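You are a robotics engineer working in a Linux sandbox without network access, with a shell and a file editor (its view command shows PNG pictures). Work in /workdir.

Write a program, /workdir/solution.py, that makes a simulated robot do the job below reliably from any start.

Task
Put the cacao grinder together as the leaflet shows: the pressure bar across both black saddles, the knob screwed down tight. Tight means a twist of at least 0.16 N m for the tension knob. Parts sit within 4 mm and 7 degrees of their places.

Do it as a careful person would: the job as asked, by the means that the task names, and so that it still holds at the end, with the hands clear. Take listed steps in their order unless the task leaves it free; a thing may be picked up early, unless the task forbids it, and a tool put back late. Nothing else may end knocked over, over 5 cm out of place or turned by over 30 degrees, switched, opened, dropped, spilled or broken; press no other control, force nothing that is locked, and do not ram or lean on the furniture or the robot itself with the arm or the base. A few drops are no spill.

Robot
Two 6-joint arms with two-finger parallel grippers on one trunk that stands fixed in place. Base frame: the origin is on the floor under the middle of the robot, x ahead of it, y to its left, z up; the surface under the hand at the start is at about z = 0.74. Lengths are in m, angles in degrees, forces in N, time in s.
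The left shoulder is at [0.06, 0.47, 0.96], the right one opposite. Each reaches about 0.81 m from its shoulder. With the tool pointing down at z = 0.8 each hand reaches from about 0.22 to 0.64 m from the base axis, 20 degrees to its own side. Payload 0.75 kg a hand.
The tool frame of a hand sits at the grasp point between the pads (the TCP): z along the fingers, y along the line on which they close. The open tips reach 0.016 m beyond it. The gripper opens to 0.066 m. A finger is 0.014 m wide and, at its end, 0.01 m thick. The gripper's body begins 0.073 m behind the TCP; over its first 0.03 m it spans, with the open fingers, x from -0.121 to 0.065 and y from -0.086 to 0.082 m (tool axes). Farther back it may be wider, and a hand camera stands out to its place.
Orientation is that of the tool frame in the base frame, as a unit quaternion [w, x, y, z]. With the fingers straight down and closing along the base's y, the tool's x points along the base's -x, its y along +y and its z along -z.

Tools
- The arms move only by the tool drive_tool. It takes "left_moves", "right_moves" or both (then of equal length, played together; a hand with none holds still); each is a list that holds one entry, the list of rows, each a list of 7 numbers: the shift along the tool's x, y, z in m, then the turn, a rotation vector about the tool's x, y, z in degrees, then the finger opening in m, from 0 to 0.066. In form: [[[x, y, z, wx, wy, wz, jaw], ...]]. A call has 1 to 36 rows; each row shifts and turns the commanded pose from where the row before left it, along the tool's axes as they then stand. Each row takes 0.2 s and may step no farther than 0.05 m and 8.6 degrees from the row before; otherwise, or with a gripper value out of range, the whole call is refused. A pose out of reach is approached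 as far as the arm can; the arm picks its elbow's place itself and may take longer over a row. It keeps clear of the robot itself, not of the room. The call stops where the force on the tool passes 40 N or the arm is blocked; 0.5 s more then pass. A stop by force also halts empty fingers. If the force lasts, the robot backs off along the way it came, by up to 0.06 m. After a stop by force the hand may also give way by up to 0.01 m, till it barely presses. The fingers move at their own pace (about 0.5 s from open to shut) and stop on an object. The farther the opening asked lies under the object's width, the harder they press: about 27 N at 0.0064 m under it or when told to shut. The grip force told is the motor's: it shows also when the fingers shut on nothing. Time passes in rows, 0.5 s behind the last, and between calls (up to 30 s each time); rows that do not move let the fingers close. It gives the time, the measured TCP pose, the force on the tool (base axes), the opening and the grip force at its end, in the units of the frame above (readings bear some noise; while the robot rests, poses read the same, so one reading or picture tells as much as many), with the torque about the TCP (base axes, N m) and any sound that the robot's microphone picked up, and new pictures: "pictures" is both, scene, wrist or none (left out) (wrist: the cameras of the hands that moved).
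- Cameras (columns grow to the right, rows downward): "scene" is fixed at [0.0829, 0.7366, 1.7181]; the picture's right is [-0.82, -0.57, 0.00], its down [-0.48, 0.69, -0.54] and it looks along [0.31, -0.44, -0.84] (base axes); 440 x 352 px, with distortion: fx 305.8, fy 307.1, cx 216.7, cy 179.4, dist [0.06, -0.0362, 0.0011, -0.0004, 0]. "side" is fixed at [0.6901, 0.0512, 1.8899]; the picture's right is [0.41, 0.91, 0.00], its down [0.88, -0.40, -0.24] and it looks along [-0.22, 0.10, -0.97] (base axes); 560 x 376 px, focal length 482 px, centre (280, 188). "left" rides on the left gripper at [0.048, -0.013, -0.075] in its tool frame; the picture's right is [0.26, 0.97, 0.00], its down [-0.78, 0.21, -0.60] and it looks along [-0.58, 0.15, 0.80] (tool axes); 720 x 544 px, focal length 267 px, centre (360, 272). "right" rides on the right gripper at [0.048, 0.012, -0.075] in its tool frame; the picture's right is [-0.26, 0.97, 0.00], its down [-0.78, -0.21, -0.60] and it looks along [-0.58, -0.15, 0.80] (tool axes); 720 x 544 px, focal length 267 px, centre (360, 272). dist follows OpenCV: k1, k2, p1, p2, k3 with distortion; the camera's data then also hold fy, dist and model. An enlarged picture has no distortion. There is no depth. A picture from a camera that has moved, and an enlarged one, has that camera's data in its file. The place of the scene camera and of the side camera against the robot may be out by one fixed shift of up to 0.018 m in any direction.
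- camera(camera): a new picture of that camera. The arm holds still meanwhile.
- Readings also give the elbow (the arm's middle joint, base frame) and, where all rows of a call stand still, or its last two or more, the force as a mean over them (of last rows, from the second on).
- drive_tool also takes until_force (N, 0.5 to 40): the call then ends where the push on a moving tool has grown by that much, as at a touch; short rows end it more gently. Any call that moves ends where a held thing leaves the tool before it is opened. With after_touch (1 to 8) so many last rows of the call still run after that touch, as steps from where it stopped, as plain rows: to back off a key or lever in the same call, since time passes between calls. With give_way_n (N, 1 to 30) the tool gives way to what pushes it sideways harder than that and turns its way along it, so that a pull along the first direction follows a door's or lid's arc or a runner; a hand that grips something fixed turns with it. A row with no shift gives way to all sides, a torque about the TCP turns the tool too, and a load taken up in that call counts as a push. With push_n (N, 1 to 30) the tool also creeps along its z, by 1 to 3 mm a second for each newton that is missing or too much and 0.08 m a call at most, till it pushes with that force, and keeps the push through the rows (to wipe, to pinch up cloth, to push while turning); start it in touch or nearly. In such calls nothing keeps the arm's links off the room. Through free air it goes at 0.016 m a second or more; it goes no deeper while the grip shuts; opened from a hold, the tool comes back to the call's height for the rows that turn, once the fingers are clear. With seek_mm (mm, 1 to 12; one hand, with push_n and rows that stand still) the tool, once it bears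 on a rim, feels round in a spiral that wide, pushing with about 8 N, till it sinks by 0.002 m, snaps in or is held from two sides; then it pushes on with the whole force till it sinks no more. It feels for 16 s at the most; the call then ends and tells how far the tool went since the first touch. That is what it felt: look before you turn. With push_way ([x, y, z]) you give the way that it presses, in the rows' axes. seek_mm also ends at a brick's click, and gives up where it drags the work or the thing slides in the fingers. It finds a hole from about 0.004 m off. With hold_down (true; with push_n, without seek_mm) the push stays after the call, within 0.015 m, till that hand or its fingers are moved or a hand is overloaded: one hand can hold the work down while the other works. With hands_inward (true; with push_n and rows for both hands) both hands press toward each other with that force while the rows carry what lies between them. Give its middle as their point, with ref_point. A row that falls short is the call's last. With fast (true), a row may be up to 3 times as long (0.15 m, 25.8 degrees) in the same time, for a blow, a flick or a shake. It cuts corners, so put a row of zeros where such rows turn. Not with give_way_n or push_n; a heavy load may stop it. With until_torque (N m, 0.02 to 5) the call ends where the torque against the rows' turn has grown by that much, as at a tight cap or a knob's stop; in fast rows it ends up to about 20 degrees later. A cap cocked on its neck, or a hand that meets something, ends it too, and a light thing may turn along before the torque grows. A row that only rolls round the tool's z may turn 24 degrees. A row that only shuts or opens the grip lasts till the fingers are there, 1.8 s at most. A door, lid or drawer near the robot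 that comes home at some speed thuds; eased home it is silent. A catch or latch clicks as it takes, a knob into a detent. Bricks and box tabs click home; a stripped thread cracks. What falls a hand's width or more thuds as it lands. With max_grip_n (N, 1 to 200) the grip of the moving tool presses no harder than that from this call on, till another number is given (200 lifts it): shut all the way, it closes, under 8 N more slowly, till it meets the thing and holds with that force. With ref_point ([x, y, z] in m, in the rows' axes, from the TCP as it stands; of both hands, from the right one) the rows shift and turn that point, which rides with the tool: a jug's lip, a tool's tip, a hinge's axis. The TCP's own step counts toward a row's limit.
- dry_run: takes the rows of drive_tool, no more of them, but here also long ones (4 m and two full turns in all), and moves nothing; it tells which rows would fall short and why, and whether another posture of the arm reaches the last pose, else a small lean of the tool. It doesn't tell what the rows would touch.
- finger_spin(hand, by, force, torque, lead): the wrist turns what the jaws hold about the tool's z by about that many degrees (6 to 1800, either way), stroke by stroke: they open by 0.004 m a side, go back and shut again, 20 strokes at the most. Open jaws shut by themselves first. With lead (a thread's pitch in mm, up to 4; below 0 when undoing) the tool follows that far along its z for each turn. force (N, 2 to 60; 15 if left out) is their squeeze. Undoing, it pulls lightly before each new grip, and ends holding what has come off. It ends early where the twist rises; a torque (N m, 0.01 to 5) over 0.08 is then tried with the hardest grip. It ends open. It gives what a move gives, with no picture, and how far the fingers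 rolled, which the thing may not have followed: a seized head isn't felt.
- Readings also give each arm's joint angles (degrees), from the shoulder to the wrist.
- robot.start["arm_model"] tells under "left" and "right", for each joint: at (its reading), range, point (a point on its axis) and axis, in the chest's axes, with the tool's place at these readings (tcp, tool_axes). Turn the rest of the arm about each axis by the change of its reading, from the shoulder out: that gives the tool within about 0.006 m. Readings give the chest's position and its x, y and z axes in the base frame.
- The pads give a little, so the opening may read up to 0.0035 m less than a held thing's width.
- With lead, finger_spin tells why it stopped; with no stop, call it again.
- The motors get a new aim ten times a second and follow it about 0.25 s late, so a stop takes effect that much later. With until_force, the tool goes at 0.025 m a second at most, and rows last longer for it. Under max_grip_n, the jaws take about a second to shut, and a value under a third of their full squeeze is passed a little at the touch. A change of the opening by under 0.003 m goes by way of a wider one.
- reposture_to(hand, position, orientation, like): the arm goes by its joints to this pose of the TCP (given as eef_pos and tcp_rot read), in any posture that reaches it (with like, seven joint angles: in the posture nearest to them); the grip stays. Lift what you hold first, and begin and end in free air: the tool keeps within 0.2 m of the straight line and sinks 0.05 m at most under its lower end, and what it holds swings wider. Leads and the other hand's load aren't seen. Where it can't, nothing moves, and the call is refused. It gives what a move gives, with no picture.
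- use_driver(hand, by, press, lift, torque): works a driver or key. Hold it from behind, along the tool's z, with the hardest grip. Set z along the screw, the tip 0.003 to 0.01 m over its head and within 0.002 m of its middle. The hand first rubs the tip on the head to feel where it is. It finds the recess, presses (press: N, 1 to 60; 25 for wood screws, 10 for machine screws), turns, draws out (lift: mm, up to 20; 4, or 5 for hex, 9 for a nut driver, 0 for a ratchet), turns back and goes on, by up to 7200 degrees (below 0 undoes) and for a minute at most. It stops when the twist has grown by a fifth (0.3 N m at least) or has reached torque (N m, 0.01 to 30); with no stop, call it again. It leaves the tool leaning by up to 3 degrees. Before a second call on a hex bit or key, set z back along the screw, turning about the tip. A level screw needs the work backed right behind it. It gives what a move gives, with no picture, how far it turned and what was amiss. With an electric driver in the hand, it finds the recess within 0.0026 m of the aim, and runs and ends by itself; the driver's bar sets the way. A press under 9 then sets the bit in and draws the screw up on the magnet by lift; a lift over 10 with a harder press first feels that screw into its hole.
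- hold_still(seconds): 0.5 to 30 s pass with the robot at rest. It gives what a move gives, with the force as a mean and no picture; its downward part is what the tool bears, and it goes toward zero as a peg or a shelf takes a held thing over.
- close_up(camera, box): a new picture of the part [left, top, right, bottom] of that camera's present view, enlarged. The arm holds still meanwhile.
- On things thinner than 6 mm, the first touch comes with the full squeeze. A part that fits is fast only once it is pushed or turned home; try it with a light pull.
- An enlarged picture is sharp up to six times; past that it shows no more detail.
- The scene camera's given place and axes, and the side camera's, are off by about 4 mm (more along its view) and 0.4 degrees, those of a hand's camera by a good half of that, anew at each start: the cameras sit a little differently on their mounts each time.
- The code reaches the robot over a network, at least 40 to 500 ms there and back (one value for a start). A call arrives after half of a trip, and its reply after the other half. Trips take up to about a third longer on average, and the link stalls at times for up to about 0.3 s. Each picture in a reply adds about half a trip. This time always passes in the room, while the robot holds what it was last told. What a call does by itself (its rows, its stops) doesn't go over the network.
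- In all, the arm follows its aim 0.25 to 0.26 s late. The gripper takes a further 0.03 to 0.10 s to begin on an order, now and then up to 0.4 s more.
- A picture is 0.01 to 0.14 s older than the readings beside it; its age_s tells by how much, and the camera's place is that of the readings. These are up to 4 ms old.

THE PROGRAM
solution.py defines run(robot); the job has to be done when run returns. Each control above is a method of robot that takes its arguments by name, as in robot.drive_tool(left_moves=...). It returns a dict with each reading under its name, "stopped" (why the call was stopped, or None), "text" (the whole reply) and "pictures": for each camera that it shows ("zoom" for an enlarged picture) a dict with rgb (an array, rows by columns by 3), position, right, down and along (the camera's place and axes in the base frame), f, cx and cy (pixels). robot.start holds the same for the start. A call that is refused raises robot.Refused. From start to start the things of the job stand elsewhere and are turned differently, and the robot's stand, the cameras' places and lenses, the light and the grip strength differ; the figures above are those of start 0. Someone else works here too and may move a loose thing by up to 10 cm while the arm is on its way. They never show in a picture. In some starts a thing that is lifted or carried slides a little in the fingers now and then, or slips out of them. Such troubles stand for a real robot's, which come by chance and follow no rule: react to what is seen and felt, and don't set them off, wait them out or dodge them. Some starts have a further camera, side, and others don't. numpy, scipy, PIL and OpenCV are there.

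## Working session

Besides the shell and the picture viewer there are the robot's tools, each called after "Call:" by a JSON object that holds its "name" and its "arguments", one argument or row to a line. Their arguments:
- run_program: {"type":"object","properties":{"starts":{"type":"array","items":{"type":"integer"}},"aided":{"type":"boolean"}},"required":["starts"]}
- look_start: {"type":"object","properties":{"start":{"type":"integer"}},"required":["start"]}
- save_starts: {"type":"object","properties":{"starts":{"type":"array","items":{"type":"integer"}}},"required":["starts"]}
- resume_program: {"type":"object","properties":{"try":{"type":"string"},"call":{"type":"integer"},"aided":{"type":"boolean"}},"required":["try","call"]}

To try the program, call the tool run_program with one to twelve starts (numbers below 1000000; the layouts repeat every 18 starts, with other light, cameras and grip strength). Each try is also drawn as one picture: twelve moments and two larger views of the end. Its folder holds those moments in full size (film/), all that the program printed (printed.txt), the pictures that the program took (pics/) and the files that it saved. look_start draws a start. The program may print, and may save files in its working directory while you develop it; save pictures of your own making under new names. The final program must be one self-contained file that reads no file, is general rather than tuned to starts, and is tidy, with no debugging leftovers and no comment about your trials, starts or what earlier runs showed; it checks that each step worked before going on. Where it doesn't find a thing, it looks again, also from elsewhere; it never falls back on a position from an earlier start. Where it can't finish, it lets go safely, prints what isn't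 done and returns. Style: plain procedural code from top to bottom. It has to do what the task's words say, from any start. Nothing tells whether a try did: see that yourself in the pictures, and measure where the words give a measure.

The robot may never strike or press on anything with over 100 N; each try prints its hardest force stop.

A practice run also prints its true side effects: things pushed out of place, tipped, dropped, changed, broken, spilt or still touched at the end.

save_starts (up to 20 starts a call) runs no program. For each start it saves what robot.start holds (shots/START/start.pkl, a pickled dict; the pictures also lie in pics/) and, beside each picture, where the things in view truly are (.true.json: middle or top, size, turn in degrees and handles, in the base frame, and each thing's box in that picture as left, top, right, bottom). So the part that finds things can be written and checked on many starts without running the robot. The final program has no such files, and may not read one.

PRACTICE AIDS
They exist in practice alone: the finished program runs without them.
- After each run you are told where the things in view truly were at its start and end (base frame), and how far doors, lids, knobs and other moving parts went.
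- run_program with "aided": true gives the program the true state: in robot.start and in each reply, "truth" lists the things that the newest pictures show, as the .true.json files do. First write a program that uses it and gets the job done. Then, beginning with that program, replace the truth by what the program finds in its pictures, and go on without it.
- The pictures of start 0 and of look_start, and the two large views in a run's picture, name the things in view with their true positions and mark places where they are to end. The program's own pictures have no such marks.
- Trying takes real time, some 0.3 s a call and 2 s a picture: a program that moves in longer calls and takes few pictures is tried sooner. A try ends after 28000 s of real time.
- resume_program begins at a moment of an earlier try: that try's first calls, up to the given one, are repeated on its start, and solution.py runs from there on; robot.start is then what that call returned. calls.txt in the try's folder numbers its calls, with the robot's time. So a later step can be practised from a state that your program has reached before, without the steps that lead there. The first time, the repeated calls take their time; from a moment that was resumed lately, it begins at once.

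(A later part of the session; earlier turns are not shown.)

```bash
cd /workdir; for d in runs/034*; do echo == $d; sed -n '/PLAN/,$p' $d/log.txt | grep -v "   vert\|jaw\|travel\|stroke 0 -6\|tight False" | cut -c1-170; done
```

```text
== runs/034_start11
[147 246] PLAN knob left 0.1 final tilt 8 7 w 37 from [291. -11. 766.] to [475.  90. 974.] cpu 186
[150 261]   lying knob [ 0.  -0.4  1.5] [-0.  -0.  -0.3] vs flat [0.1 0.1 1.5] [-0. -0. -0.] 0.8
[151 263]   settle [0.4 0.7 1.1] -> [0.4 0.7 1.1] [ 0.2 -0.1  0. ] 0
[153 266]   settle [-0.4 -0.4  1.7] -> [-0.4 -0.6  0.3] [-0.5 -0.1  0.1] 1
[155 270]  pick None
[157 275]   refit knob [ 0.3 -0.1  1.1] [-2.1 -1.7 -0.1] 0.79
[157 275]   hold change (tool axes) [ 0.5 -0.2 -1.1] [0.1 2.7 0.1] True
[158 275]   carrier base [ 0.4 -0.4  0.8] [-0.   0.1  0.1] True
[158 275]  over None
[162 281]   settle [-0.   1.6  3.3] -> [ 0.4  0.3 -0.9] [ 0.  0. -0.] 3
[163 283]   lower [-0.1 -0.1  0.3  0.1  0.  -0. ] F [14.4, -12.6, 3.8]
[165 285]   stroke 0 -24 True T [-0.39, -0.18, 0.1] F [-14.9, 11.8, -1.7] q6 145 at [ -2.4  -1.  225.2] tilt 5
[170 296]   refit knob [ 0.2  1.  -0.4] [ 0.2 -1.8 -0.7] 0.59
[171 298]   settle [ 0.5 -0.2  0.6] -> [ 0.5 -0.2  0.6] [ 0.2 -0.1  0. ] 0
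[171 298]  knob truly [469, 88, 974, 0, 67.0] [[0.962, 0.987]]
[174 306]   stroke -6 -156 True T [0.02, -0.5, 0.2] F [-18.4, 10.9, -2.4] q6 -81 at [ -0.1  -0.5 224.6] tilt -20
[179 318]   refit knob [-0.4  0.   1.1] [ 0.  -0.2 -0.1] 0.6
[180 320]   settle [-0.  -0.2  1.5] -> [-0.  -0.2  1.5] [-0.  -0.1 -0.2] 0
[180 320]  knob truly [469, 88, 974, 0, -84.0] [[0.961, 0.986]]
[183 328]   stroke -6 -156 True T [-0.2, -0.43, 0.2] F [-18.2, 10.9, -2.9] q6 -82 at [  0.6  -0.8 221.4] tilt -20
[188 338]   refit knob [ 0.1  0.8 -1.4] [ 0.1 -2.  -0.1] 0.62
[190 342]   settle [-0.7  0.2  4.4] -> [-0.2 -0.3 -1.2] [-0.  -0.2 -0.5] 1
[190 342]  knob truly [469, 88, 973, 0, 127.0] [[0.961, 0.986]]
[193 349]   stroke -6 -156 True T [-0.34, -0.45, 0.18] F [-18.4, 10.8, -2.4] q6 -82 at [  0.2  -0.4 227.9] tilt -20
[198 362]   refit knob [-0.2  0.2  0.6] [-0.1 -1.3 -0.1] 0.66
[200 366]   settle [-0.4  0.3  1.8] -> [-0.1  0.2  0. ] [ 0.2 -0.   0.1] 1
[200 366]  knob truly [469, 88, 973, 0, -24.0] [[0.96, 0.985]]
[203 373]   stroke -6 -156 True T [0.0, -0.38, 0.18] F [-18.3, 9.6, -3.6] q6 -82 at [  0.2  -0.5 226.9] tilt -20
[208 385]   refit knob [0.1 0.1 0.2] [-2.5 -2.2 -0.7] 0.71
[209 388]   settle [ 0.1 -0.4 -0.2] -> [ 0.1 -0.4 -0.2] [ 0.3  0.3 -0.2] 0
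[209 388]  knob truly [469, 88, 972, 0, -174.0] [[0.96, 0.985]]
[212 397]   stroke -6 -156 True T [-0.36, -0.43, 0.16] F [-21.2, 14.3, -6.2] q6 -82 at [  0.7  -0.4 223.8] tilt -20
[217 409]   refit knob [-0.1  0.1 -0.4] [-0.3 -1.2 -1.8] 0.67
[220 414]   settle [ 0.4 -2.5 -3.4] -> [-0.3  0.4  1.2] [-0.3  0.1  0.3] 2
[220 414]  knob truly [469, 88, 971, 0, 33.0] [[0.959, 0.984]]
[223 421]   stroke -6 -156 True T [0.08, -0.37, 0.11] F [-21.5, 12.3, -5.2] q6 -83 at [  1.8  -1.1 220.1] tilt -20
[228 434]   refit knob [-0.6 -0.6  0.5] [-1.7  0.4 -3.8] 0.7
[231 438]   settle [ 0.1 -1.1 -1.2] -> [-0.6  0.1  0.1] [-0.1 -0.1  0.4] 2
[231 438]  knob truly [469, 88, 971, 0, -121.0] [[0.958, 0.983]]
[234 445]   stroke -6 -150 True T [0.0, -0.49, 0.13] F [-24.5, 16.1, -2.7] q6 -80 at [  1.2  -0.2 221.8] tilt -20
[239 457]   refit knob [-0.1 -0.1 -0.1] [-0.3 -0.4  1.1] 0.68
[241 461]   settle [ 0.9 -1.6 -5.8] -> [ 0.1 -0.6 -1.7] [0.2 0.1 0.2] 1
[241 461]  knob truly [469, 88, 970, 0, 96.0] [[0.958, 0.983]]
[244 470]   stroke -6 -156 True T [-0.01, -0.49, 0.15] F [-23.1, 13.3, -6.2] q6 -83 at [  1.2  -0.4 215.7] tilt -20
[249 482]   refit knob [-0.1 -0.4  0.1] [-0.2 -0.1  1.9] 0.7
[253 488]   settle [  1.   -1.9 -11.3] -> [ 0.9 -2.   3.5] [-0.5 -0.5  0.3] 3
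[253 488]  knob truly [470, 87, 970, 0, -53.0] [[0.957, 0.982]]
[256 498]   stroke -6 -156 True T [-0.23, -0.66, 0.18] F [-25.7, 16.3, -8.3] q6 -83 at [  0.9  -0.  210.7] tilt -20
[261 509]   refit knob [ 0.2 -0.3 -0.3] [0.1 0.1 0.3] 0.67
[263 513]   settle [  1.   -1.7 -12.6] -> [-0.2 -0.1 -1.6] [0.2 0.1 0.4] 1
[263 513]  knob truly [470, 87, 969, 0, 157.0] [[0.957, 0.982]]
[266 523]   stroke -6 -156 True T [-0.01, -0.53, 0.14] F [-24.2, 13.9, -8.7] q6 -82 at [  1.2  -0.3 210.6] tilt -20
[271 535]   refit knob [ 0.1 -0.4  0.1] [ 0.2  0.1 -2.1] 0.63
[275 541]   settle [-0.4 -1.7 -7.1] -> [ 0.7 -0.1  0.1] [-0.2 -0.1  0.4] 3
[275 541]  knob truly [470, 87, 969, 0, 5.0] [[0.956, 0.981]]
[278 551]   stroke -6 -156 True T [-0.12, -0.48, 0.14] F [-23.4, 14.1, -8.8] q6 -82 at [  1.1  -0.2 209. ] tilt -20
[283 563]   refit knob [-0.2 -0.6  0.2] [ 0.1  0.2 -2.5] 0.62
[286 568]   settle [-0.5 -2.6  3.5] -> [-0.6 -0.2 -0.1] [0.2 0.  0.2] 2
[286 568]  knob truly [470, 87, 968, 0, -148.0] [[0.956, 0.981]]
[289 578]   stroke -6 -156 True T [0.01, -0.42, 0.19] F [-20.7, 12.5, -9.7] q6 -84 at [  0.2   0.2 206.9] tilt -20
[294 590]   refit knob [ 0.2 -0.6  0. ] [-0.  -0.1 -3.2] 0.65
[298 595]   settle [  0.5  -0.8 -12.7] -> [-1.  -0.   0.1] [ 0.1 -0.1  0.4] 3
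[298 595]  knob truly [470, 87, 968, 0, 58.0] [[0.955, 0.98]]
[301 603] STOPPED drive_tool stopped in row 19 (left hand): the torque grew by the amount asked; the commanded pose is now the measured one
[302 604]   stroke -6 -156 False T [-0.27, -0.12, 0.06] F [-19.0, 15.3, 0.4] q6 -65 at [ -1.5   0.3 201.9] tilt -20
[303 604]   stroke -138 -140 True T [0.05, -0.23, 0.4] F [-20.4, 12.7, -12.5] q6 -66 at [ -1.5   0.2 202. ] tilt -20
[304 606]   stroke -140 -143 True T [0.01, -0.43, 0.57] F [-25.1, 14.9, -15.5] q6 -68 at [ -1.3   0.1 202.5] tilt -20
[304 606]  tight True
[309 617]   refit knob [ 0.2 -0.6 -0.2] [0.2 0.1 9.4] 0.65
[309 617] SCREW None [  0.7   0.4 201.1] [  0.2   0.2 147.6]
[309 617] TROUBLE knob screwed seated [470, 87, 967, 0, -68.0]
== runs/034_start8
[103 158] PLAN knob left 0.0 final tilt 0 0 w 37 from [330. 205. 766.] to [519. 322. 974.] cpu 96
[105 165]   lying knob [ 0.5 -0.8  1.5] [-0.   0.   0.3] vs flat [0.  0.  1.5] [-0. -0.  0.] 0.81
[106 167]   settle [-0.6  0.1 -0.5] -> [-0.6  0.1 -0.5] [ 0.1  0.1 -0.1] 0
[107 168]   settle [-0.2 -0.5  0.1] -> [-0.2 -0.5  0.1] [0.1 0.1 0.1] 0
[109 172]  pick None
[111 180]   refit knob [-0.  -0.   0.4] [-0.5 -1.9  0.1] 0.7
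[111 180]   hold change (tool axes) [ 0.1 -0.  -0.4] [ 0.6  1.9 -0.1] True
[112 180]   carrier base [-0.2 -0.8  0.4] [-0.   0.1 -0.2] True
[112 180]  over None
[116 185]   settle [ 0.3 -2.   4.3] -> [ 1.3 -0.6  1.1] [-0.2 -0.6  0.2] 3
[117 187]   lower [-0.1  0.2  1.4 -0.  -0.1  0. ] F [1.3, 0.3, 2.4]
[120 198]   stroke 0 -300 True T [-0.44, -0.25, 0.08] F [-15.0, 6.3, 3.5] q6 -133 at [  1.   -2.6 225. ] tilt -2
[126 212]   refit knob [ 0.3  0.4 -0.2] [-0.8 -2.   0. ] 0.73
[130 218]   settle [-0.  -1.5 -0.3] -> [ 0.7  0.7 -0.4] [-0.1  0.2 -0. ] 3
[130 218]  knob truly [515, 321, 973, 0, 100.0] [[0.961, 0.986]]
[134 230]   stroke -6 -330 True T [0.01, -0.14, 0.06] F [-2.1, 2.4, -1.8] q6 -161 at [ -0.5   0.9 224.1] tilt 0
[140 245]   refit knob [ 0.5  0.2 -0.4] [-0.8 -2.6  3.1] 0.75
[141 248]   settle [-0.4 -0.7 -0.9] -> [-0.4 -0.7 -0.9] [-0.1  0.1  0.1] 0
[141 248]  knob truly [515, 321, 972, 0, 140.0] [[0.96, 0.985]]
[145 265]   stroke -6 -330 True T [-0.33, -0.17, 0.08] F [-2.4, 2.8, 1.2] q6 -161 at [ -0.6   1.1 225.1] tilt 0
[151 279]   refit knob [ 0.5  0.1 -0.6] [-0.8 -2.2  1.4] 0.73
[155 284]   settle [-0.2 -0.4 -2.3] -> [-1.   1.   0.2] [ 0.3 -0.  -0. ] 3
[155 284]  knob truly [515, 321, 971, 0, 177.0] [[0.958, 0.983]]
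[159 301]   stroke -6 -330 True T [0.21, 0.26, 0.07] F [8.4, -2.4, 0.7] q6 -163 at [ -0.4   1.  223.5] tilt 0
[165 316]   refit knob [ 0.5  0.  -0.5] [-0.7 -2.8 -0.2] 0.74
[166 318]   settle [-0.5 -0.1 -0.5] -> [-0.5 -0.1 -0.5] [-0.2 -0.   0.1] 0
[166 318]  knob truly [515, 321, 970, 0, -146.0] [[0.957, 0.982]]
[170 331]   stroke -6 -330 True T [0.3, 0.03, 0.06] F [2.5, -0.7, -1.1] q6 -161 at [ -0.2   0.  223.5] tilt 0
[176 346]   refit knob [ 0.7  0.2 -0.9] [-0.8 -2.2  0.1] 0.73
[177 348]   settle [-0.7  0.6  0.8] -> [-0.7  0.6  0.8] [-0.1 -0.1  0.3] 0
[177 348]  knob truly [515, 321, 969, 0, -110.0] [[0.956, 0.981]]
[181 361]   stroke -6 -330 True T [0.04, 0.19, 0.09] F [2.7, -0.6, -3.2] q6 -161 at [ -0.4  -0.7 221.1] tilt 0
[187 376]   refit knob [ 0.5  0.2 -0.6] [-0.7 -2.7 -0.1] 0.73
[190 381]   settle [ 0.7 -1.6  0.2] -> [ 0.3 -0.4  1.1] [-0.2 -0.1  0.4] 2
[190 381]  knob truly [515, 321, 968, 0, -73.0] [[0.955, 0.98]]
[193 386] STOPPED drive_tool stopped in row 8 (left hand): the torque grew by the amount asked; the commanded pose is now the measured one
[194 387]   stroke -6 -330 False T [-0.01, 0.37, -0.03] F [6.7, -1.6, 4.7] q6 116 at [ -0.7   0.2 219.7] tilt 0
[195 388]   stroke -54 -56 True T [0.16, 0.87, 0.58] F [15.9, -5.6, 4.8] q6 115 at [ -0.7   0.1 219.6] tilt 0
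[195 388]  tight True
[200 395]   refit knob [0.5 0.1 0.1] [-0.9 -2.1  3.1] 0.76
[200 395] SCREW None [  0.1   1.  201.4] [ -0.9  -3.3 171.6]
[200 395] TROUBLE knob screwed seated [515, 321, 967, 0, -118.0]
```

```bash
cd /workdir; sed -n '1,/PLAN/p' runs/034_start11/log.txt | cut -c1-420 | grep -v "travel\|look_at"; sed -n '/^\[241/,/^\[266/p' runs/034_start11/log.txt | cut -c1-200; sed -n '1,/PLAN/p' runs/034_start8/log.txt | cut -c1-420 | grep -v "travel\|look_at"
```

```text
[7 8] STOPPED drive_tool stopped in row 7 (left hand): the force on the tool passed its limit at 48 N (the readings are from after the stop); the commanded pose is now the measured one
[78 84] SURVEY
[78 84] FOUND ['leaf [806  62] 0.00', 'seat [392 262] 0.87', 'scra [ 599 -282] 0.64', 'hold [ 525 -270] 0.71', 'rest [317 388] 0.76', 'runn [326 199] 0.45', 'scra [ 340 -295] 0.77', 'knob [291 -11] 0.81', 'ring [511 243] 0.70', 'bar [ 323 -182] 0.64', 'seat [ 269 -103] 0.60', 'sadd [381 -48] 0.75', 'sadd [ 419 -302] 0.58', 'spri [609 146] 0.67'] missing ['runner']
[84 122] INSPECT [ 323. -182.  754.] ['bar'] -> [('bar', array([ 323., -181.,  759.]), np.float64(0.61))]
[90 131] INSPECT [ 269. -103.  754.] ['seat'] -> [('seat', array([ 269., -101.,  758.]), np.float64(0.84))]
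[96 139] INSPECT [ 419. -302.  754.] ['saddle'] -> [('saddle', array([ 420., -301.,  773.]), np.float64(0.68))]
[103 155] INSPECT [609. 146. 754.] ['spring'] -> []
[109 168] INSPECT [344. 490. 754.] ['runner', 'spring'] -> []
[115 179] INSPECT [608. 145. 754.] ['runner', 'spring'] -> []
[121 191] INSPECT [299. 511. 740.] ['runner', 'spring'] -> []
[127 203] INSPECT [437. 514. 740.] ['runner', 'spring'] -> []
[135 227] INSPECT [251. -47. 740.] ['runner', 'spring'] -> [('runner', array([246., -53., 776.]), np.float64(0.27))]
[138 236] INSPECT [485. 706. 740.] ['spring'] -> []
[141 240] INSPECT [503. 706. 740.] ['spring'] -> []
[147 246] INSPECT [746. 706. 740.] ['spring'] -> []
[147 246] CHECKPOINT 147 {'step': 13}
[147 246] PLAN knob left 0.1 final tilt 8 7 w 37 from [291. -11. 766.] to [475.  90. 974.] cpu 186
[241 461]   settle [ 0.9 -1.6 -5.8] -> [ 0.1 -0.6 -1.7] [0.2 0.1 0.2] 1
[241 461]  knob truly [469, 88, 970, 0, 96.0] [[0.958, 0.983]]
[242 462]   stroke 0 -6 True T [0.22, 0.15, 0.09] F [16.8, -20.5, 4.5] q6 78 at [  1.8   1.5 216.1] tilt -20
[243 463]   jaw 0 35.7 22.0
[244 470]   stroke -6 -156 True T [-0.01, -0.49, 0.15] F [-23.1, 13.3, -6.2] q6 -83 at [  1.2  -0.4 215.7] tilt -20
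[244 470]  tight False
[245 471]   jaw 46.0 46.3 0.2
[246 472]    vert z 1003.6 [ 1.6 -0.2 -2.4] F [7.1, -5.1, 5.6] w 46.3 lag [ 0.  -0.2 -1.4  0.2  0.4  0.3]
[247 474]   jaw 66.0 65.9 0.0
[248 482]   travel left True [-1.2 -0.6 16.2] [-1.6 -1.1  0.3] q [ 49.  47.  27. -18. 104.  81.]
[249 482]   refit knob [-0.1 -0.4  0.1] [-0.2 -0.1  1.9] 0.7
[250 485]    vert z 985.2 [  0.9  -1.7 -11.3] F [17.8, -21.4, 5.3] w 65.9 lag [-0.  -2.4 -0.5 -0.3 -0.1  0.4]
[253 488]   settle [  1.   -1.9 -11.3] -> [ 0.9 -2.   3.5] [-0.5 -0.5  0.3] 3
[253 488]  knob truly [470, 87, 970, 0, -53.0] [[0.957, 0.982]]
[254 489]   stroke 0 -6 True T [0.18, 0.16, 0.1] F [16.5, -20.0, 4.2] q6 78 at [  2.1   1.4 210.5] tilt -20
[255 490]   jaw 0 36.6 21.8
[256 498]   stroke -6 -156 True T [-0.23, -0.66, 0.18] F [-25.7, 16.3, -8.3] q6 -83 at [  0.9  -0.  210.7] tilt -20
[256 498]  tight False
[257 499]   jaw 46.0 46.4 0.0
[258 500]    vert z 993.4 [ 1.7 -0.4 -1.9] F [-19.7, 13.0, -7.8] w 46.4 lag [ 0.1 -0.1 -1.4 -0.   0.3  0.3]
[259 502]   jaw 66.0 65.8 0.0
[260 509]   travel left True [-0.1 -2.   0.5] [-0.4 -0.2 -0.1] q [ 49.  49.  26. -18. 104.  82.]
[261 509]   refit knob [ 0.2 -0.3 -0.3] [0.1 0.1 0.3] 0.67
[262 512]    vert z 984.3 [  0.8  -1.6 -12.6] F [18.4, -20.5, 4.7] w 65.8 lag [-0.  -2.7 -0.3 -0.4 -0.   0.5]
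[263 513]   settle [  1.   -1.7 -12.6] -> [-0.2 -0.1 -1.6] [0.2 0.1 0.4] 1
[263 513]  knob truly [470, 87, 969, 0, 157.0] [[0.957, 0.982]]
[264 514]   stroke 0 -6 True T [0.27, 0.17, 0.16] F [16.6, -20.4, 4.6] q6 80 at [  1.2   0.9 210.2] tilt -20
[265 515]   jaw 0 36.7 21.8
[266 523]   stroke -6 -156 True T [-0.01, -0.53, 0.14] F [-24.2, 13.9, -8.7] q6 -82 at [  1.2  -0.3 210.6] tilt -20
[77 79] SURVEY
[77 79] FOUND ['leaf [807 310] 0.00', 'scra [625 -61] 0.66', 'scra [387 -28] 0.83', 'knob [330 205] 0.83', 'seat [311 379] 0.81', 'bar [355  83] 0.71', 'seat [312 497] 0.81', 'rest [371 627] 0.60', 'runn [324 634] 0.41', 'sadd [ 471 -167] 0.67', 'ring [585 495] 0.69', 'sadd [289   3] 0.77', 'runn [416 738] 0.43', 'hold [542 -39] 0.56', 'spri [374 296] 0.77'] missing []
[83 116] INSPECT [374. 296. 754.] ['spring'] -> []
[89 130] INSPECT [374. 298. 754.] ['spring'] -> []
[96 143] INSPECT [590. -53. 754.] ['spring'] -> []
[103 158] INSPECT [287.  94. 740.] ['spring'] -> [('spring', array([281.,  90., 760.]), np.float64(0.56))]
[103 158] CHECKPOINT 103 {'step': 13}
[103 158] PLAN knob left 0.0 final tilt 0 0 w 37 from [330. 205. 766.] to [519. 322. 974.] cpu 96
```

View /workdir/runs/034_start11/film.png

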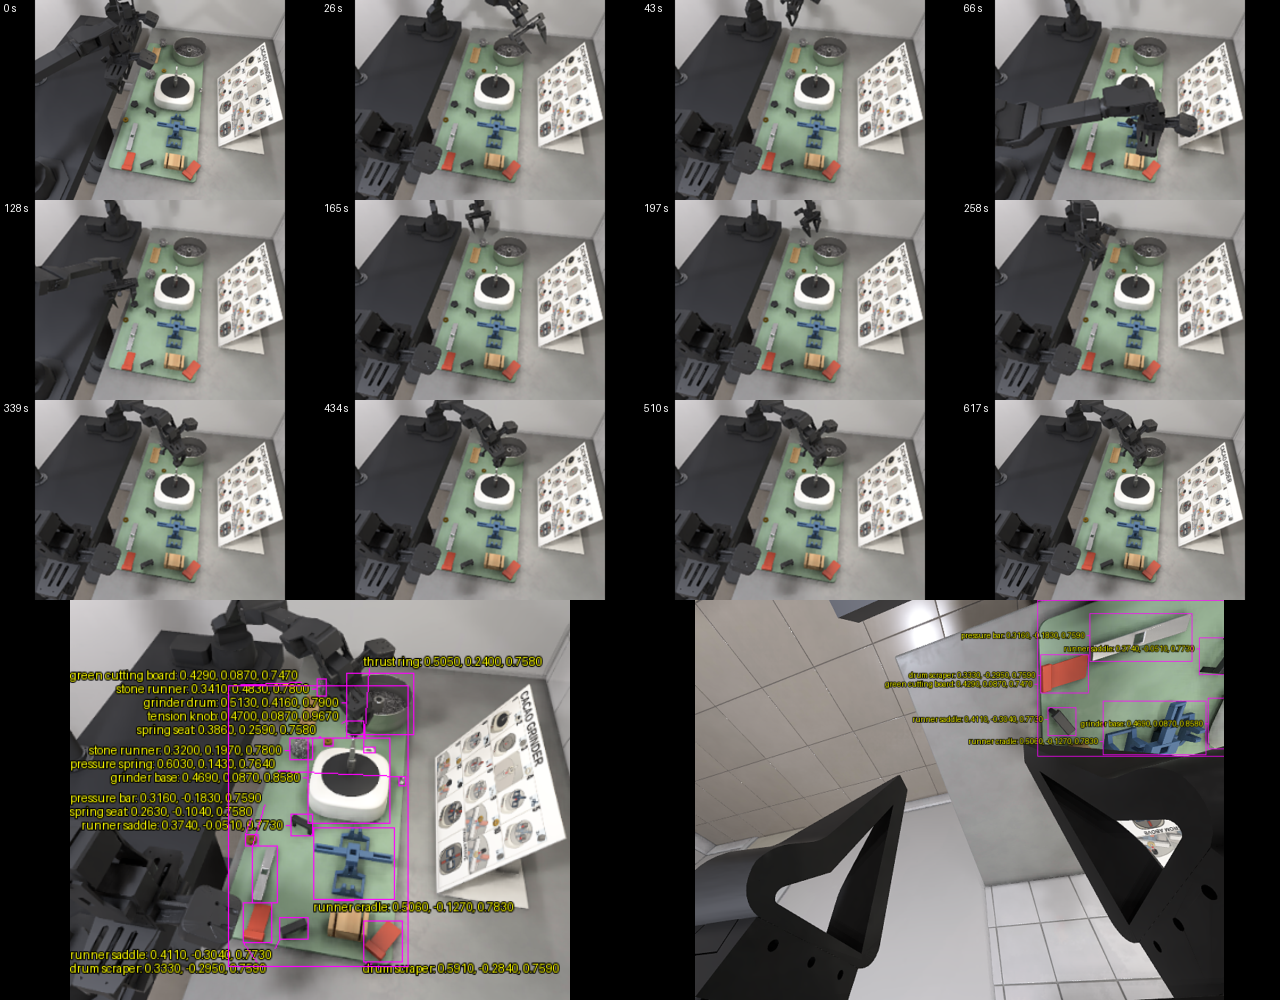

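```bash
cd /workdir; ls runs/034_start11/pics | head -30; sed -n 1,14p runs/034_start11/calls.txt; cat src/p6_find.py
```

```text
000_left.json
000_left.png
000_right.json
000_right.png
000_scene.json
000_scene.png
000_side.json
000_side.png
005_zoom.json
005_zoom.png
006_zoom.json
006_zoom.png
007_zoom.json
007_zoom.png
010_zoom.json
010_zoom.png
011_zoom.json
011_zoom.png
012_zoom.json
012_zoom.png
015_zoom.json
015_zoom.png
016_zoom.json
016_zoom.png
017_zoom.json
017_zoom.png
020_zoom.json
020_zoom.png
021_zoom.json
021_zoom.png
1 2.0 s reposture_to
2 3.8 s reposture_to
3 5.3 s drive_tool
4 5.4 s close_up
5 5.6 s close_up
6 5.8 s close_up
7 7.8 s drive_tool
8 8.7 s reposture_to
9 8.8 s close_up
10 9.0 s close_up
11 9.2 s close_up
12 11.3 s drive_tool
13 11.4 s close_up
14 11.6 s close_up


# ---------------------------------------------------------------- finding the things

CELL = 3 * MM
GRID = np.stack(np.meshgrid(np.arange(0.2, 0.85, CELL), np.arange(-0.5, 0.95, CELL), indexing="ij"), -1)
TONES = np.float32([[1 / 3, -0.5, 1], [1 / 3, 1, 0], [1 / 3, -0.5, -1]])
# The ways in which each kind of thing can lie: its tilt (a rotation vector), and after how many degrees about
# the vertical it looks the same again.
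RESTS = {
    "ring": [((0, 0, 0), 1), ((40, 0, 0), 360)],
    "seat": [((0, 0, 0), 1), ((40, 0, 0), 360)],
    "spring": [((0, 0, 0), 1), ((90, 0, 0), 180)],
    "knob": [((0, 0, 0), 72), ((180, 0, 0), 72), ((60, 0, 0), 360)],
    "runner": [((0, 90, 0), 180), ((25, 0, 0), 360)],
    "saddle": [((0, 0, 0), 180), ((180, 0, 0), 180), ((90, 0, 0), 360), ((0, 18, 0), 360)],
    "scraper": [((85, 0, 0), 360), ((0, 0, 0), 180), ((180, 0, 0), 180), ((0, 88, 0), 360), ((97, 0, 0), 360)],
    "bar": [((0, 0, 0), 180), ((90, 0, 0), 180)],
    "cradle": [((0, 0, 0), 180)], "drum": [((0, 0, 0), 1)], "base": [((0, 0, 0), 90)],
    "holder": [((0, 0, 0), 180)], "rest": [((0, 0, 0), 180)],
}


def make_thing(name, pose):
    return {"name": name, "shape": SHAPES[name], "pose": pose}


def named(things, *names):
    return [thing for thing in things if thing["name"] in names]


def forget_pictures(views, keep=6):
    """Frees the working copies of the pictures when they pile up."""
    if sum(bool(view["blurred"]) for view in views) > keep:
        for view in views:
            view["blurred"].clear()


def surface_at(board, points):
    local = carry(inv(board["pose"]), points)
    return np.where((np.abs(local[..., :2]) < board["shape"]["corners"].max(0)[:2]).all(-1), BOARD_TOP, TABLE)


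def resting(shape, R, spot, surface):
    """The pose in which the shape, turned by R, lies on the surface with its middle over the spot."""
    centre = R @ shape["middle"]
    return frame(R, (spot[0] - centre[0], spot[1] - centre[1], surface - (shape["corners"] @ R[2]).min()))


def upright(T, height):
    return frame(swing(T[:3, 2], UP) @ T[:3, :3], (*T[:2, 3], height))


def shows(view, points, things=()):
    """Which points lie in the picture with nothing known in front of them."""
    flat, eye = points.reshape(-1, 3), view["pose"][:3, 3]
    good = in_picture(view, project(view, flat)) & ((flat - eye) @ view["pose"][:3, 2] > 0.02)
    for shape, T in in_the_way(view["blockers"] + placed(things), eye, flat[good]):
        good[good] = first_hit(shape, T, eye, flat[good] - eye) > 1
    return good.reshape(points.shape[:-1])


def tones(view, pixels):
    """Brightness, greenness and warmth at these pixels; the table has (0, 0, 0) and the board a greenness of 1."""
    return (sample(blurred(view, 0.8), pixels) @ TONES - view["arm"]["grey"]) / view["arm"]["vivid"]


def from_above(view, height, things=()):
    """The picture's tones laid out at this height, and where they are valid."""
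    points = np.dstack([GRID, np.broadcast_to(height, GRID.shape[:2])])
    sight = view["pose"][:3, 3] - points
    valid = (unit(sight)[..., 2] > 0.5) & (norm(sight, axis=-1) < 0.6)
    valid[valid] = shows(view, points[valid], things)
    return tones(view, project(view, points)), cv2.erode(np.uint8(valid), np.ones((3, 3))) > 0


def smooth(image, sigma):
    return cv2.GaussianBlur(np.float32(image), (0, 0), sigma / CELL)


def mean_from_above(views, height, things=()):
    """The views' average tones from above, and how many views went into it."""
    total, count = 0, 0
    for view in views:
        image, valid = from_above(view, height, things)
        total, count = total + image * valid[..., None], count + valid
    return total / np.maximum(count, 1)[..., None], count


def balance_colours(arm, views):
    """Keeps how the two big surfaces, the grey table and the green board, look to this arm's camera."""
    arm["grey"], arm["vivid"] = 0, 1
    seen = np.vstack([image[valid & (GRID[..., 0] > 0.3)] for image, valid in (from_above(view, TABLE) for view in views)])
    green = seen[:, 1] > np.mean(np.percentile(seen[:, 1], [25, 92]))
    arm["grey"] = np.median(seen[~green], axis=0)
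    arm["vivid"] = np.r_[1, [np.median(seen[green, 1]) - arm["grey"][1]] * 2]


def rough_spots(views):
    """Where the base, the drum and the cradle about are, told by their colours."""
    image, count = mean_from_above(views, BOARD_TOP + 0.05)
    light, green, warm = np.moveaxis(image, -1, 0)
    near = smooth(green > 0.5, 0.08) > 0.15
    ways = np.radians(np.arange(0, 360, 15))
    around = [np.roll(smooth(light, 0.006), (round(0.088 / CELL * np.cos(a)), round(0.088 / CELL * np.sin(a))), (0, 1))
              for a in ways]
    spots = {}
    for name, score in (("cradle", smooth(-warm, 0.03)), ("base", np.percentile(around, 25, axis=0) - smooth(light, 0.025)),
                        ("drum", smooth(np.minimum(-light, 0.5) - 0.5 * np.abs(green), 0.04))):
        free = near & (GRID[..., 0] > 0.36) & (count > 0)
        for spot in spots.values():
            free &= norm(GRID - spot, axis=-1) > 0.15
        spots[name] = GRID[free][score[free].argmax()]
    return spots


def find_board(views, things):
    image, count = mean_from_above(views, BOARD_TOP, things)
    green = cv2.morphologyEx(np.uint8(image[..., 1] > 0.5), cv2.MORPH_OPEN, np.ones((4, 4)))
    for thing in things:
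        green |= norm(GRID - thing["pose"][:2, 3], axis=-1) < 0.04
    _, labels, stats, _ = cv2.connectedComponentsWithStats(cv2.morphologyEx(green, cv2.MORPH_CLOSE, np.ones((15, 15))))
    (x, y), sides, angle = cv2.minAreaRect(np.float32(GRID[labels == 1 + stats[1:, 4].argmax()]))
    board = make_thing("board", frame(rot(z=angle + 90 * (sides[0] < sides[1])), (x, y, BOARD_TOP)))
    board["pose"] = fit(views, placed([board]), spread((20, 20, 0.01), (0.001, 0.001, 3)), 0.012, placed(things))[0] @ board["pose"]
    return board


def map_big_things(arms, wide, sharp):
    """Finds the base, the drum, the cradle and the board, and calibrates the arms on them."""
    things = []
    for name, spot in rough_spots(wide).items():
        poses = [frame(rot(z=yaw), (*spot, BOARD_TOP)) for yaw in np.arange(0, RESTS[name][0][1], 10)]
        views = clear_views(wide, np.r_[spot, BOARD_TOP + 0.05], 0.07, [], 4)
        things.append(make_thing(name, max(poses, key=lambda T: sum(
            score for view in views for score, _ in slide_search(view, [(SHAPES[name], T)], 0.07)))))
    for reach, views in ((0.07, wide), (0.03, wide), (0.008, wide), (0.006, sharp), (0.003, sharp)):
        if len(things) == 3 and views is sharp:
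            things.append(find_board(wide, things))
        sightings = []
        for view in views:
            sightings += filter(None, (sighting(view, thing, things, reach) for thing in things))
            view["blurred"].clear()
        calibrate(arms, things, sightings)
        for view in wide + sharp:
            place_view(view)
    for thing in things:
        thing["pose"] = upright(thing["pose"], BOARD_TOP)
    return things, sightings


def stand_out(views, board, things):
    """How clearly each place on the table differs from the bare surface in all the views that show it."""
    height = surface_at(board, np.dstack([GRID, GRID[..., 0]]))
    total, count = 0.3 * np.log(0.1), 0.3
    for view in views:
        image, valid = from_above(view, height + 2 * MM, things + [board])
        for surface in (height == TABLE, height == BOARD_TOP):
            usual = np.median(image[surface & valid], axis=0) if (surface & valid).sum() > 300 else None
            valid &= ~surface | (usual is not None)
            image[surface] -= 0 if usual is None else usual
        bare = valid * np.exp(-norm(image / [0.6, 0.4, 0.6], axis=-1) ** 2)
        image -= smooth(image * bare[..., None], 0.025) / (smooth(bare, 0.025)[..., None] + 0.02)
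        fine = image[..., 0] - smooth(image[..., 0], 0.004)
        odd = np.hypot(norm(image / [1.2, 1.2, 2.5], axis=-1), np.sqrt(smooth(fine ** 2 * valid, 0.003)) / 0.3)
        total, count = total + valid * np.log(np.minimum(odd, 1) + 0.05), count + valid
    return np.exp(total / count), height


def clear_views(views, point, radius, things, count):
    """The sharpest views, from different places, in which the surroundings of the point are not hidden."""
    around = point + radius * np.array([(0, 0, 0), (1, 0, 0), (-1, 0, 0), (0, 1, 0), (0, -1, 0), (0, 0, 0.7)])
    worth = []
    for view in views:
        sight = view["pose"][:3, 3] - point
        sharpness = min(view["f"] / norm(sight), 5000) ** 0.5
        worth.append(shows(view, around, things).mean() ** 2 * sharpness * np.clip(unit(sight)[2] + 0.2, 0, 1))
    chosen = []
    for i in np.argsort(worth)[::-1]:
        if worth[i] > 0.3 * max(worth) and all(gap(views[i]["pose"], other["pose"])[0] > 0.02 for other in chosen):
            chosen.append(views[i])
    return chosen[:count]


def look_of(thing, views, others):
    """The middle tones of what the views show where the thing should be, and the spread of their brightness."""
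    found = [np.zeros((1, 3))]
    for view in views:
        outline, eye = project(view, carry(thing["pose"], thing["shape"]["corners"])), view["pose"][:3, 3]
        pixels = np.stack(np.meshgrid(*np.linspace(outline.min(0), outline.max(0), 24).T), -1).reshape(-1, 2)
        rays = pixel_rays(view, pixels)
        depth = first_hit(thing["shape"], thing["pose"], eye, rays)
        on = np.flatnonzero(depth < 9)
        on = on[shows(view, eye + rays[on] * depth[on, None], others)]
        found.append(tones(view, pixels[None])[0, on])
    found = np.vstack(found)
    return np.r_[np.median(found, axis=0), np.median(np.abs(found[:, 0] - np.median(found[:, 0])))]


def lying_prior():
    """What is known of a pose from its lying on the table, where it may lean on something."""
    return spread((10, 10, 4), (6, 6, 20))


def laid_flat(shape, T, board):
    """The pose close to T in which the shape lies flat on the board or the table; None if there is none."""
    faces = ConvexHull(shape["corners"]).equations[:, :3] @ T[:3, :3].T
    R, centre = swing(faces[faces[:, 2].argmin()], -UP) @ T[:3, :3], carry(T, shape["middle"])
    flat = resting(shape, R, centre, surface_at(board, centre))
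    return flat if abs(carry(flat, shape["middle"])[2] - centre[2]) < 6 * MM and gap(flat, T)[1] < 15 else None


def fit_lying(shape, T, views, board, blockers, reach):
    """The share of edges found and the pose in which a loose thing is seen; it lies flat unless it clearly doesn't."""
    results = []
    for pose, prior, bonus in ((T, lying_prior(), 0), (None, spread((8, 8, 1), (0.5, 0.5, 15)), 0.07)):
        pose = laid_flat(shape, results[0][2], board) if pose is None else pose
        if pose is not None:
            slides = [np.eye(4)] + [slide for _, slide in slide_search(views[0], [(shape, pose)], 2 * reach, blockers)]
            for slide in slides:
                motion, share, _ = fit(views, [(shape, pose)], prior, reach, blockers, slide)
                results.append((share + bonus, share, motion @ pose))
            results.sort(key=lambda result: -result[0])
    return results[0][1:]


def put_at(thing, T, board):
    """Sets the thing's pose, exactly on its surface if it lies on one."""
    flat = laid_flat(thing["shape"], T, board)
    askew = 10 if thing["name"] == "runner" else 4.5
    thing["pose"] = flat if flat is not None and gap(flat, T)[1] < askew else T


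def identify(name, spot, reach, views, board, others):
    """The pose in which a thing of this kind near the spot best fits the views, and its share of edges found."""
    shape, blockers, guesses = SHAPES[name], placed(others), []
    views = clear_views(views, spot + UP * 0.01, 0.6 * shape["reach"], others, 3)
    if not views:
        return 0.0, None
    eye = views[0]["pose"][:3, 3]
    for tilt, period in RESTS[name]:
        for yaw in np.arange(0, period, 15 if shape["reach"] < 0.05 else 10):
            R = rot(z=yaw) @ rot(*tilt)
            T = resting(shape, R, spot, spot[2])
            for score, slide in slide_search(views[0], [(shape, T)], reach, blockers, 2):
                sight = carry(slide @ T, shape["middle"]) - eye
                for surface in (BOARD_TOP, TABLE):
                    height = carry(T, shape["middle"])[2] + surface - spot[2]
                    at = eye + sight * (height - eye[2]) / sight[2]
                    if surface in surface_at(board, at + 0.012 * np.array([(1, 1, 0), (-1, -1, 0), (1, -1, 0), (-1, 1, 0)])):
                        guesses.append((score, resting(shape, R, at, surface)))
    guesses = [(score + sum(found[0] for view in views[1:] for found in slide_search(view, [(shape, T)], 4 * MM, blockers)), T)
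               for score, T in sorted(guesses, key=lambda guess: -guess[0])[:16]]
    results = [(0.0, None)]
    for _, T in sorted(guesses, key=lambda guess: -guess[0])[:4]:
        motion, share, _ = fit(views, [(shape, T)], lying_prior(), 6 * MM, blockers, most=150)
        results.append((share, motion @ T))
    share, T = max(results, key=lambda result: result[0])
    return fit_lying(shape, T, views, board, blockers, 3 * MM) if share > 0.2 else (share, T)


# Lowest and highest brightness, greenness and warmth of each kind of loose thing, and how many there are.
LOOKS = {
    "holder": ((-0.5, -0.4, 2), (0.6, 0.9, 4.4), 1), "rest": ((-0.5, -0.4, 2), (0.6, 0.9, 4.4), 1),
    "scraper": ((-1.2, -3, 3.5), (0.5, -0.9, 10), 2), "seat": ((-1.2, 1.1, 3.5), (0.6, 3.5, 11), 2),
    "bar": ((-0.1, -0.6, -1.4), (1.5, 0.5, 0.9), 1), "ring": ((0.1, -0.5, -1.2), (1.5, 0.6, 1), 1),
    "knob": ((-2, -0.5, -1.2), (-0.25, 0.4, 0.5), 1), "saddle": ((-2, -0.5, -1.2), (-0.2, 0.4, 0.5), 2),
    "runner": ((-1, -0.4, -0.7), (0.15, 0.35, 0.7), 2), "spring": ((-0.9, -0.3, -0.7), (0.3, 0.6, 0.7), 1),
}


def find_leaflet(odd, board):
    """The leaflet as an obstacle: the biggest patch behind the board, leaning away from the robot."""
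    far = board["pose"][0, 3] + board["shape"]["corners"][:, 1].max()
    patch = np.uint8((odd > 0.15) & (GRID[..., 0] > far + 0.02))
    patch = cv2.morphologyEx(cv2.morphologyEx(patch, cv2.MORPH_CLOSE, np.ones((3, 3))), cv2.MORPH_OPEN, np.ones((13, 13)))
    count, labels, stats, _ = cv2.connectedComponentsWithStats(patch)
    if count < 2:
        return []
    outline = cv2.convexHull(np.float32(GRID[labels == 1 + stats[1:, 4].argmax()]))[:, 0]
    corners = [(x + lean, y, TABLE + height) for x, y in outline for lean, height in ((0, 0), (0.075, 0.27))]
    return [{"name": "leaflet", "shape": model(hull(np.array(corners) / MM)), "pose": np.eye(4)}]


def promising_spots(odd, height, board, things):
    """The middles of the patches that stand out, clearest first, apart from what is known."""
    odd = smooth(cv2.morphologyEx(np.float32(odd), cv2.MORPH_OPEN, np.ones((3, 3))), 0.006)
    front = board["pose"][0, 3] - board["shape"]["corners"][:, 1].max()
    peaks = (odd >= cv2.dilate(odd, np.ones((7, 7)))) & (odd > 0.16) & (GRID[..., 0] > front - 0.015)
    spots = np.column_stack([GRID[peaks], height[peaks]])[np.argsort(-odd[peaks])]
    return [spot for spot in spots if not covered(spot, things)]


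def covered(spot, things, margin=4 * MM):
    return any(cv2.pointPolygonTest(cv2.convexHull(np.float32(carry(T, shape["corners"])[:, :2])),
                                    spot[:2].tolist(), True) > -margin for shape, T in placed(things))


def kinds_by_colour(spot, views, things):
    """The kinds whose colour shows around the spot."""
    patch = spot + 3 * MM * np.array([[(x, y, 1) for x in range(-3, 4) for y in range(-3, 4)]])
    seen = [tones(view, project(view, patch))[0] for view in clear_views(views, spot + UP * 0.005, 0.01, things, 3)]
    seen = np.vstack(seen) if seen else np.full((1, 3), np.inf)
    return [name for name, (low, high, _) in LOOKS.items()
            if ((seen + 0.15 > low) & (seen - 0.15 < high)).all(1).mean() > 0.08]


def try_kind(name, spot, views, board, things):
    """The thing of this kind that lies at the spot, if one fits there in shape and colour; else None."""
    share, T = identify(name, spot, 0.006 + SHAPES[name]["reach"], views, board, things)
    if share < (0.25 if name == "runner" else 0.38):
        return None
    thing = {**make_thing(name, T), "share": share}
    put_at(thing, T, board)
    look = look_of(thing, clear_views(views, middle(thing), 0.6 * thing["shape"]["reach"], things, 3), things)
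    if name == "runner" and look[3] < 0.12 or not (LOOKS[name][0] < look[:3]).all() or not (look[:3] < LOOKS[name][1]).all():
        return None
    return thing if covered(spot, [thing], 0.012) else None


def missing(things):
    return [name for name, (_, _, count) in LOOKS.items() if len(named(things, name)) < count]


def find_parts(wide, views, things):
    """Adds the missing things that the views show to the list: sure finds at once, then the best of the rest."""
    board = named(things, "board")[0]

    def others():
        return [thing for thing in things if thing is not board]

    def accept(thing):
        if thing["name"] in missing(things) and not any(overlap(thing, other) for other in others()):
            things.append(thing)

    for kinds in (set(LOOKS) - {"spring"}, set(LOOKS)):
        odd, height = stand_out(wide, board, others())
        if not named(things, "leaflet"):
            things += find_leaflet(odd, board)
        doubtful = []
        for spot in promising_spots(odd, height, board, others())[:40]:
            if kinds & set(missing(things)) and not covered(spot, others()):
                names = [name for name in kinds_by_colour(spot, views, others()) if name in kinds & set(missing(things))]
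                found = sorted(filter(None, (try_kind(name, spot, views, board, others()) for name in names)), key=doubt)
                if found and doubt(found[0]) < 0.4:
                    accept(found[0])
                doubtful += found
                forget_pictures(views, 8)
        for thing in sorted(doubtful, key=doubt):
            accept(thing)


def doubt(thing):
    """The share of a thing's edges that were not found; stone shows fewer."""
    return 1 - thing["share"] - 0.25 * (thing["name"] == "runner")


def overlap(thing, other):
    """Whether the two take up the same room, by a good part of the smaller one."""
    small, big = sorted((thing, other), key=lambda one: one["shape"]["reach"])
    points = carry(inv(big["pose"]) @ small["pose"], (small["shape"]["corners"] + small["shape"]["middle"]) / 2)
    planes = ConvexHull(big["shape"]["corners"]).equations
    return ((points @ planes[:, :3].T + planes[:, 3]).max(1) < 0).mean() > 0.3


def face_front(base, views, things):
    """Turns the base's frame so that the side with the red button is its front."""
    patch = MM * np.array([(x, -101, z) for x in range(30, 62, 3) for z in range(20, 60, 3)])
    redness = []
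    for T in (base["pose"] @ turn(z=yaw) for yaw in (0, 90, 180, 270)):
        points = carry(T, patch)
        seen = [tones(view, project(view, points)[None])[0, shows(view, points, things)] for view in views]
        redness.append((sum(((found[:, 2] > 2.5) & (found[:, 1] < -0.6)).sum() for found in seen), T))
    base["pose"] = max(redness, key=lambda pair: pair[0])[1]
```

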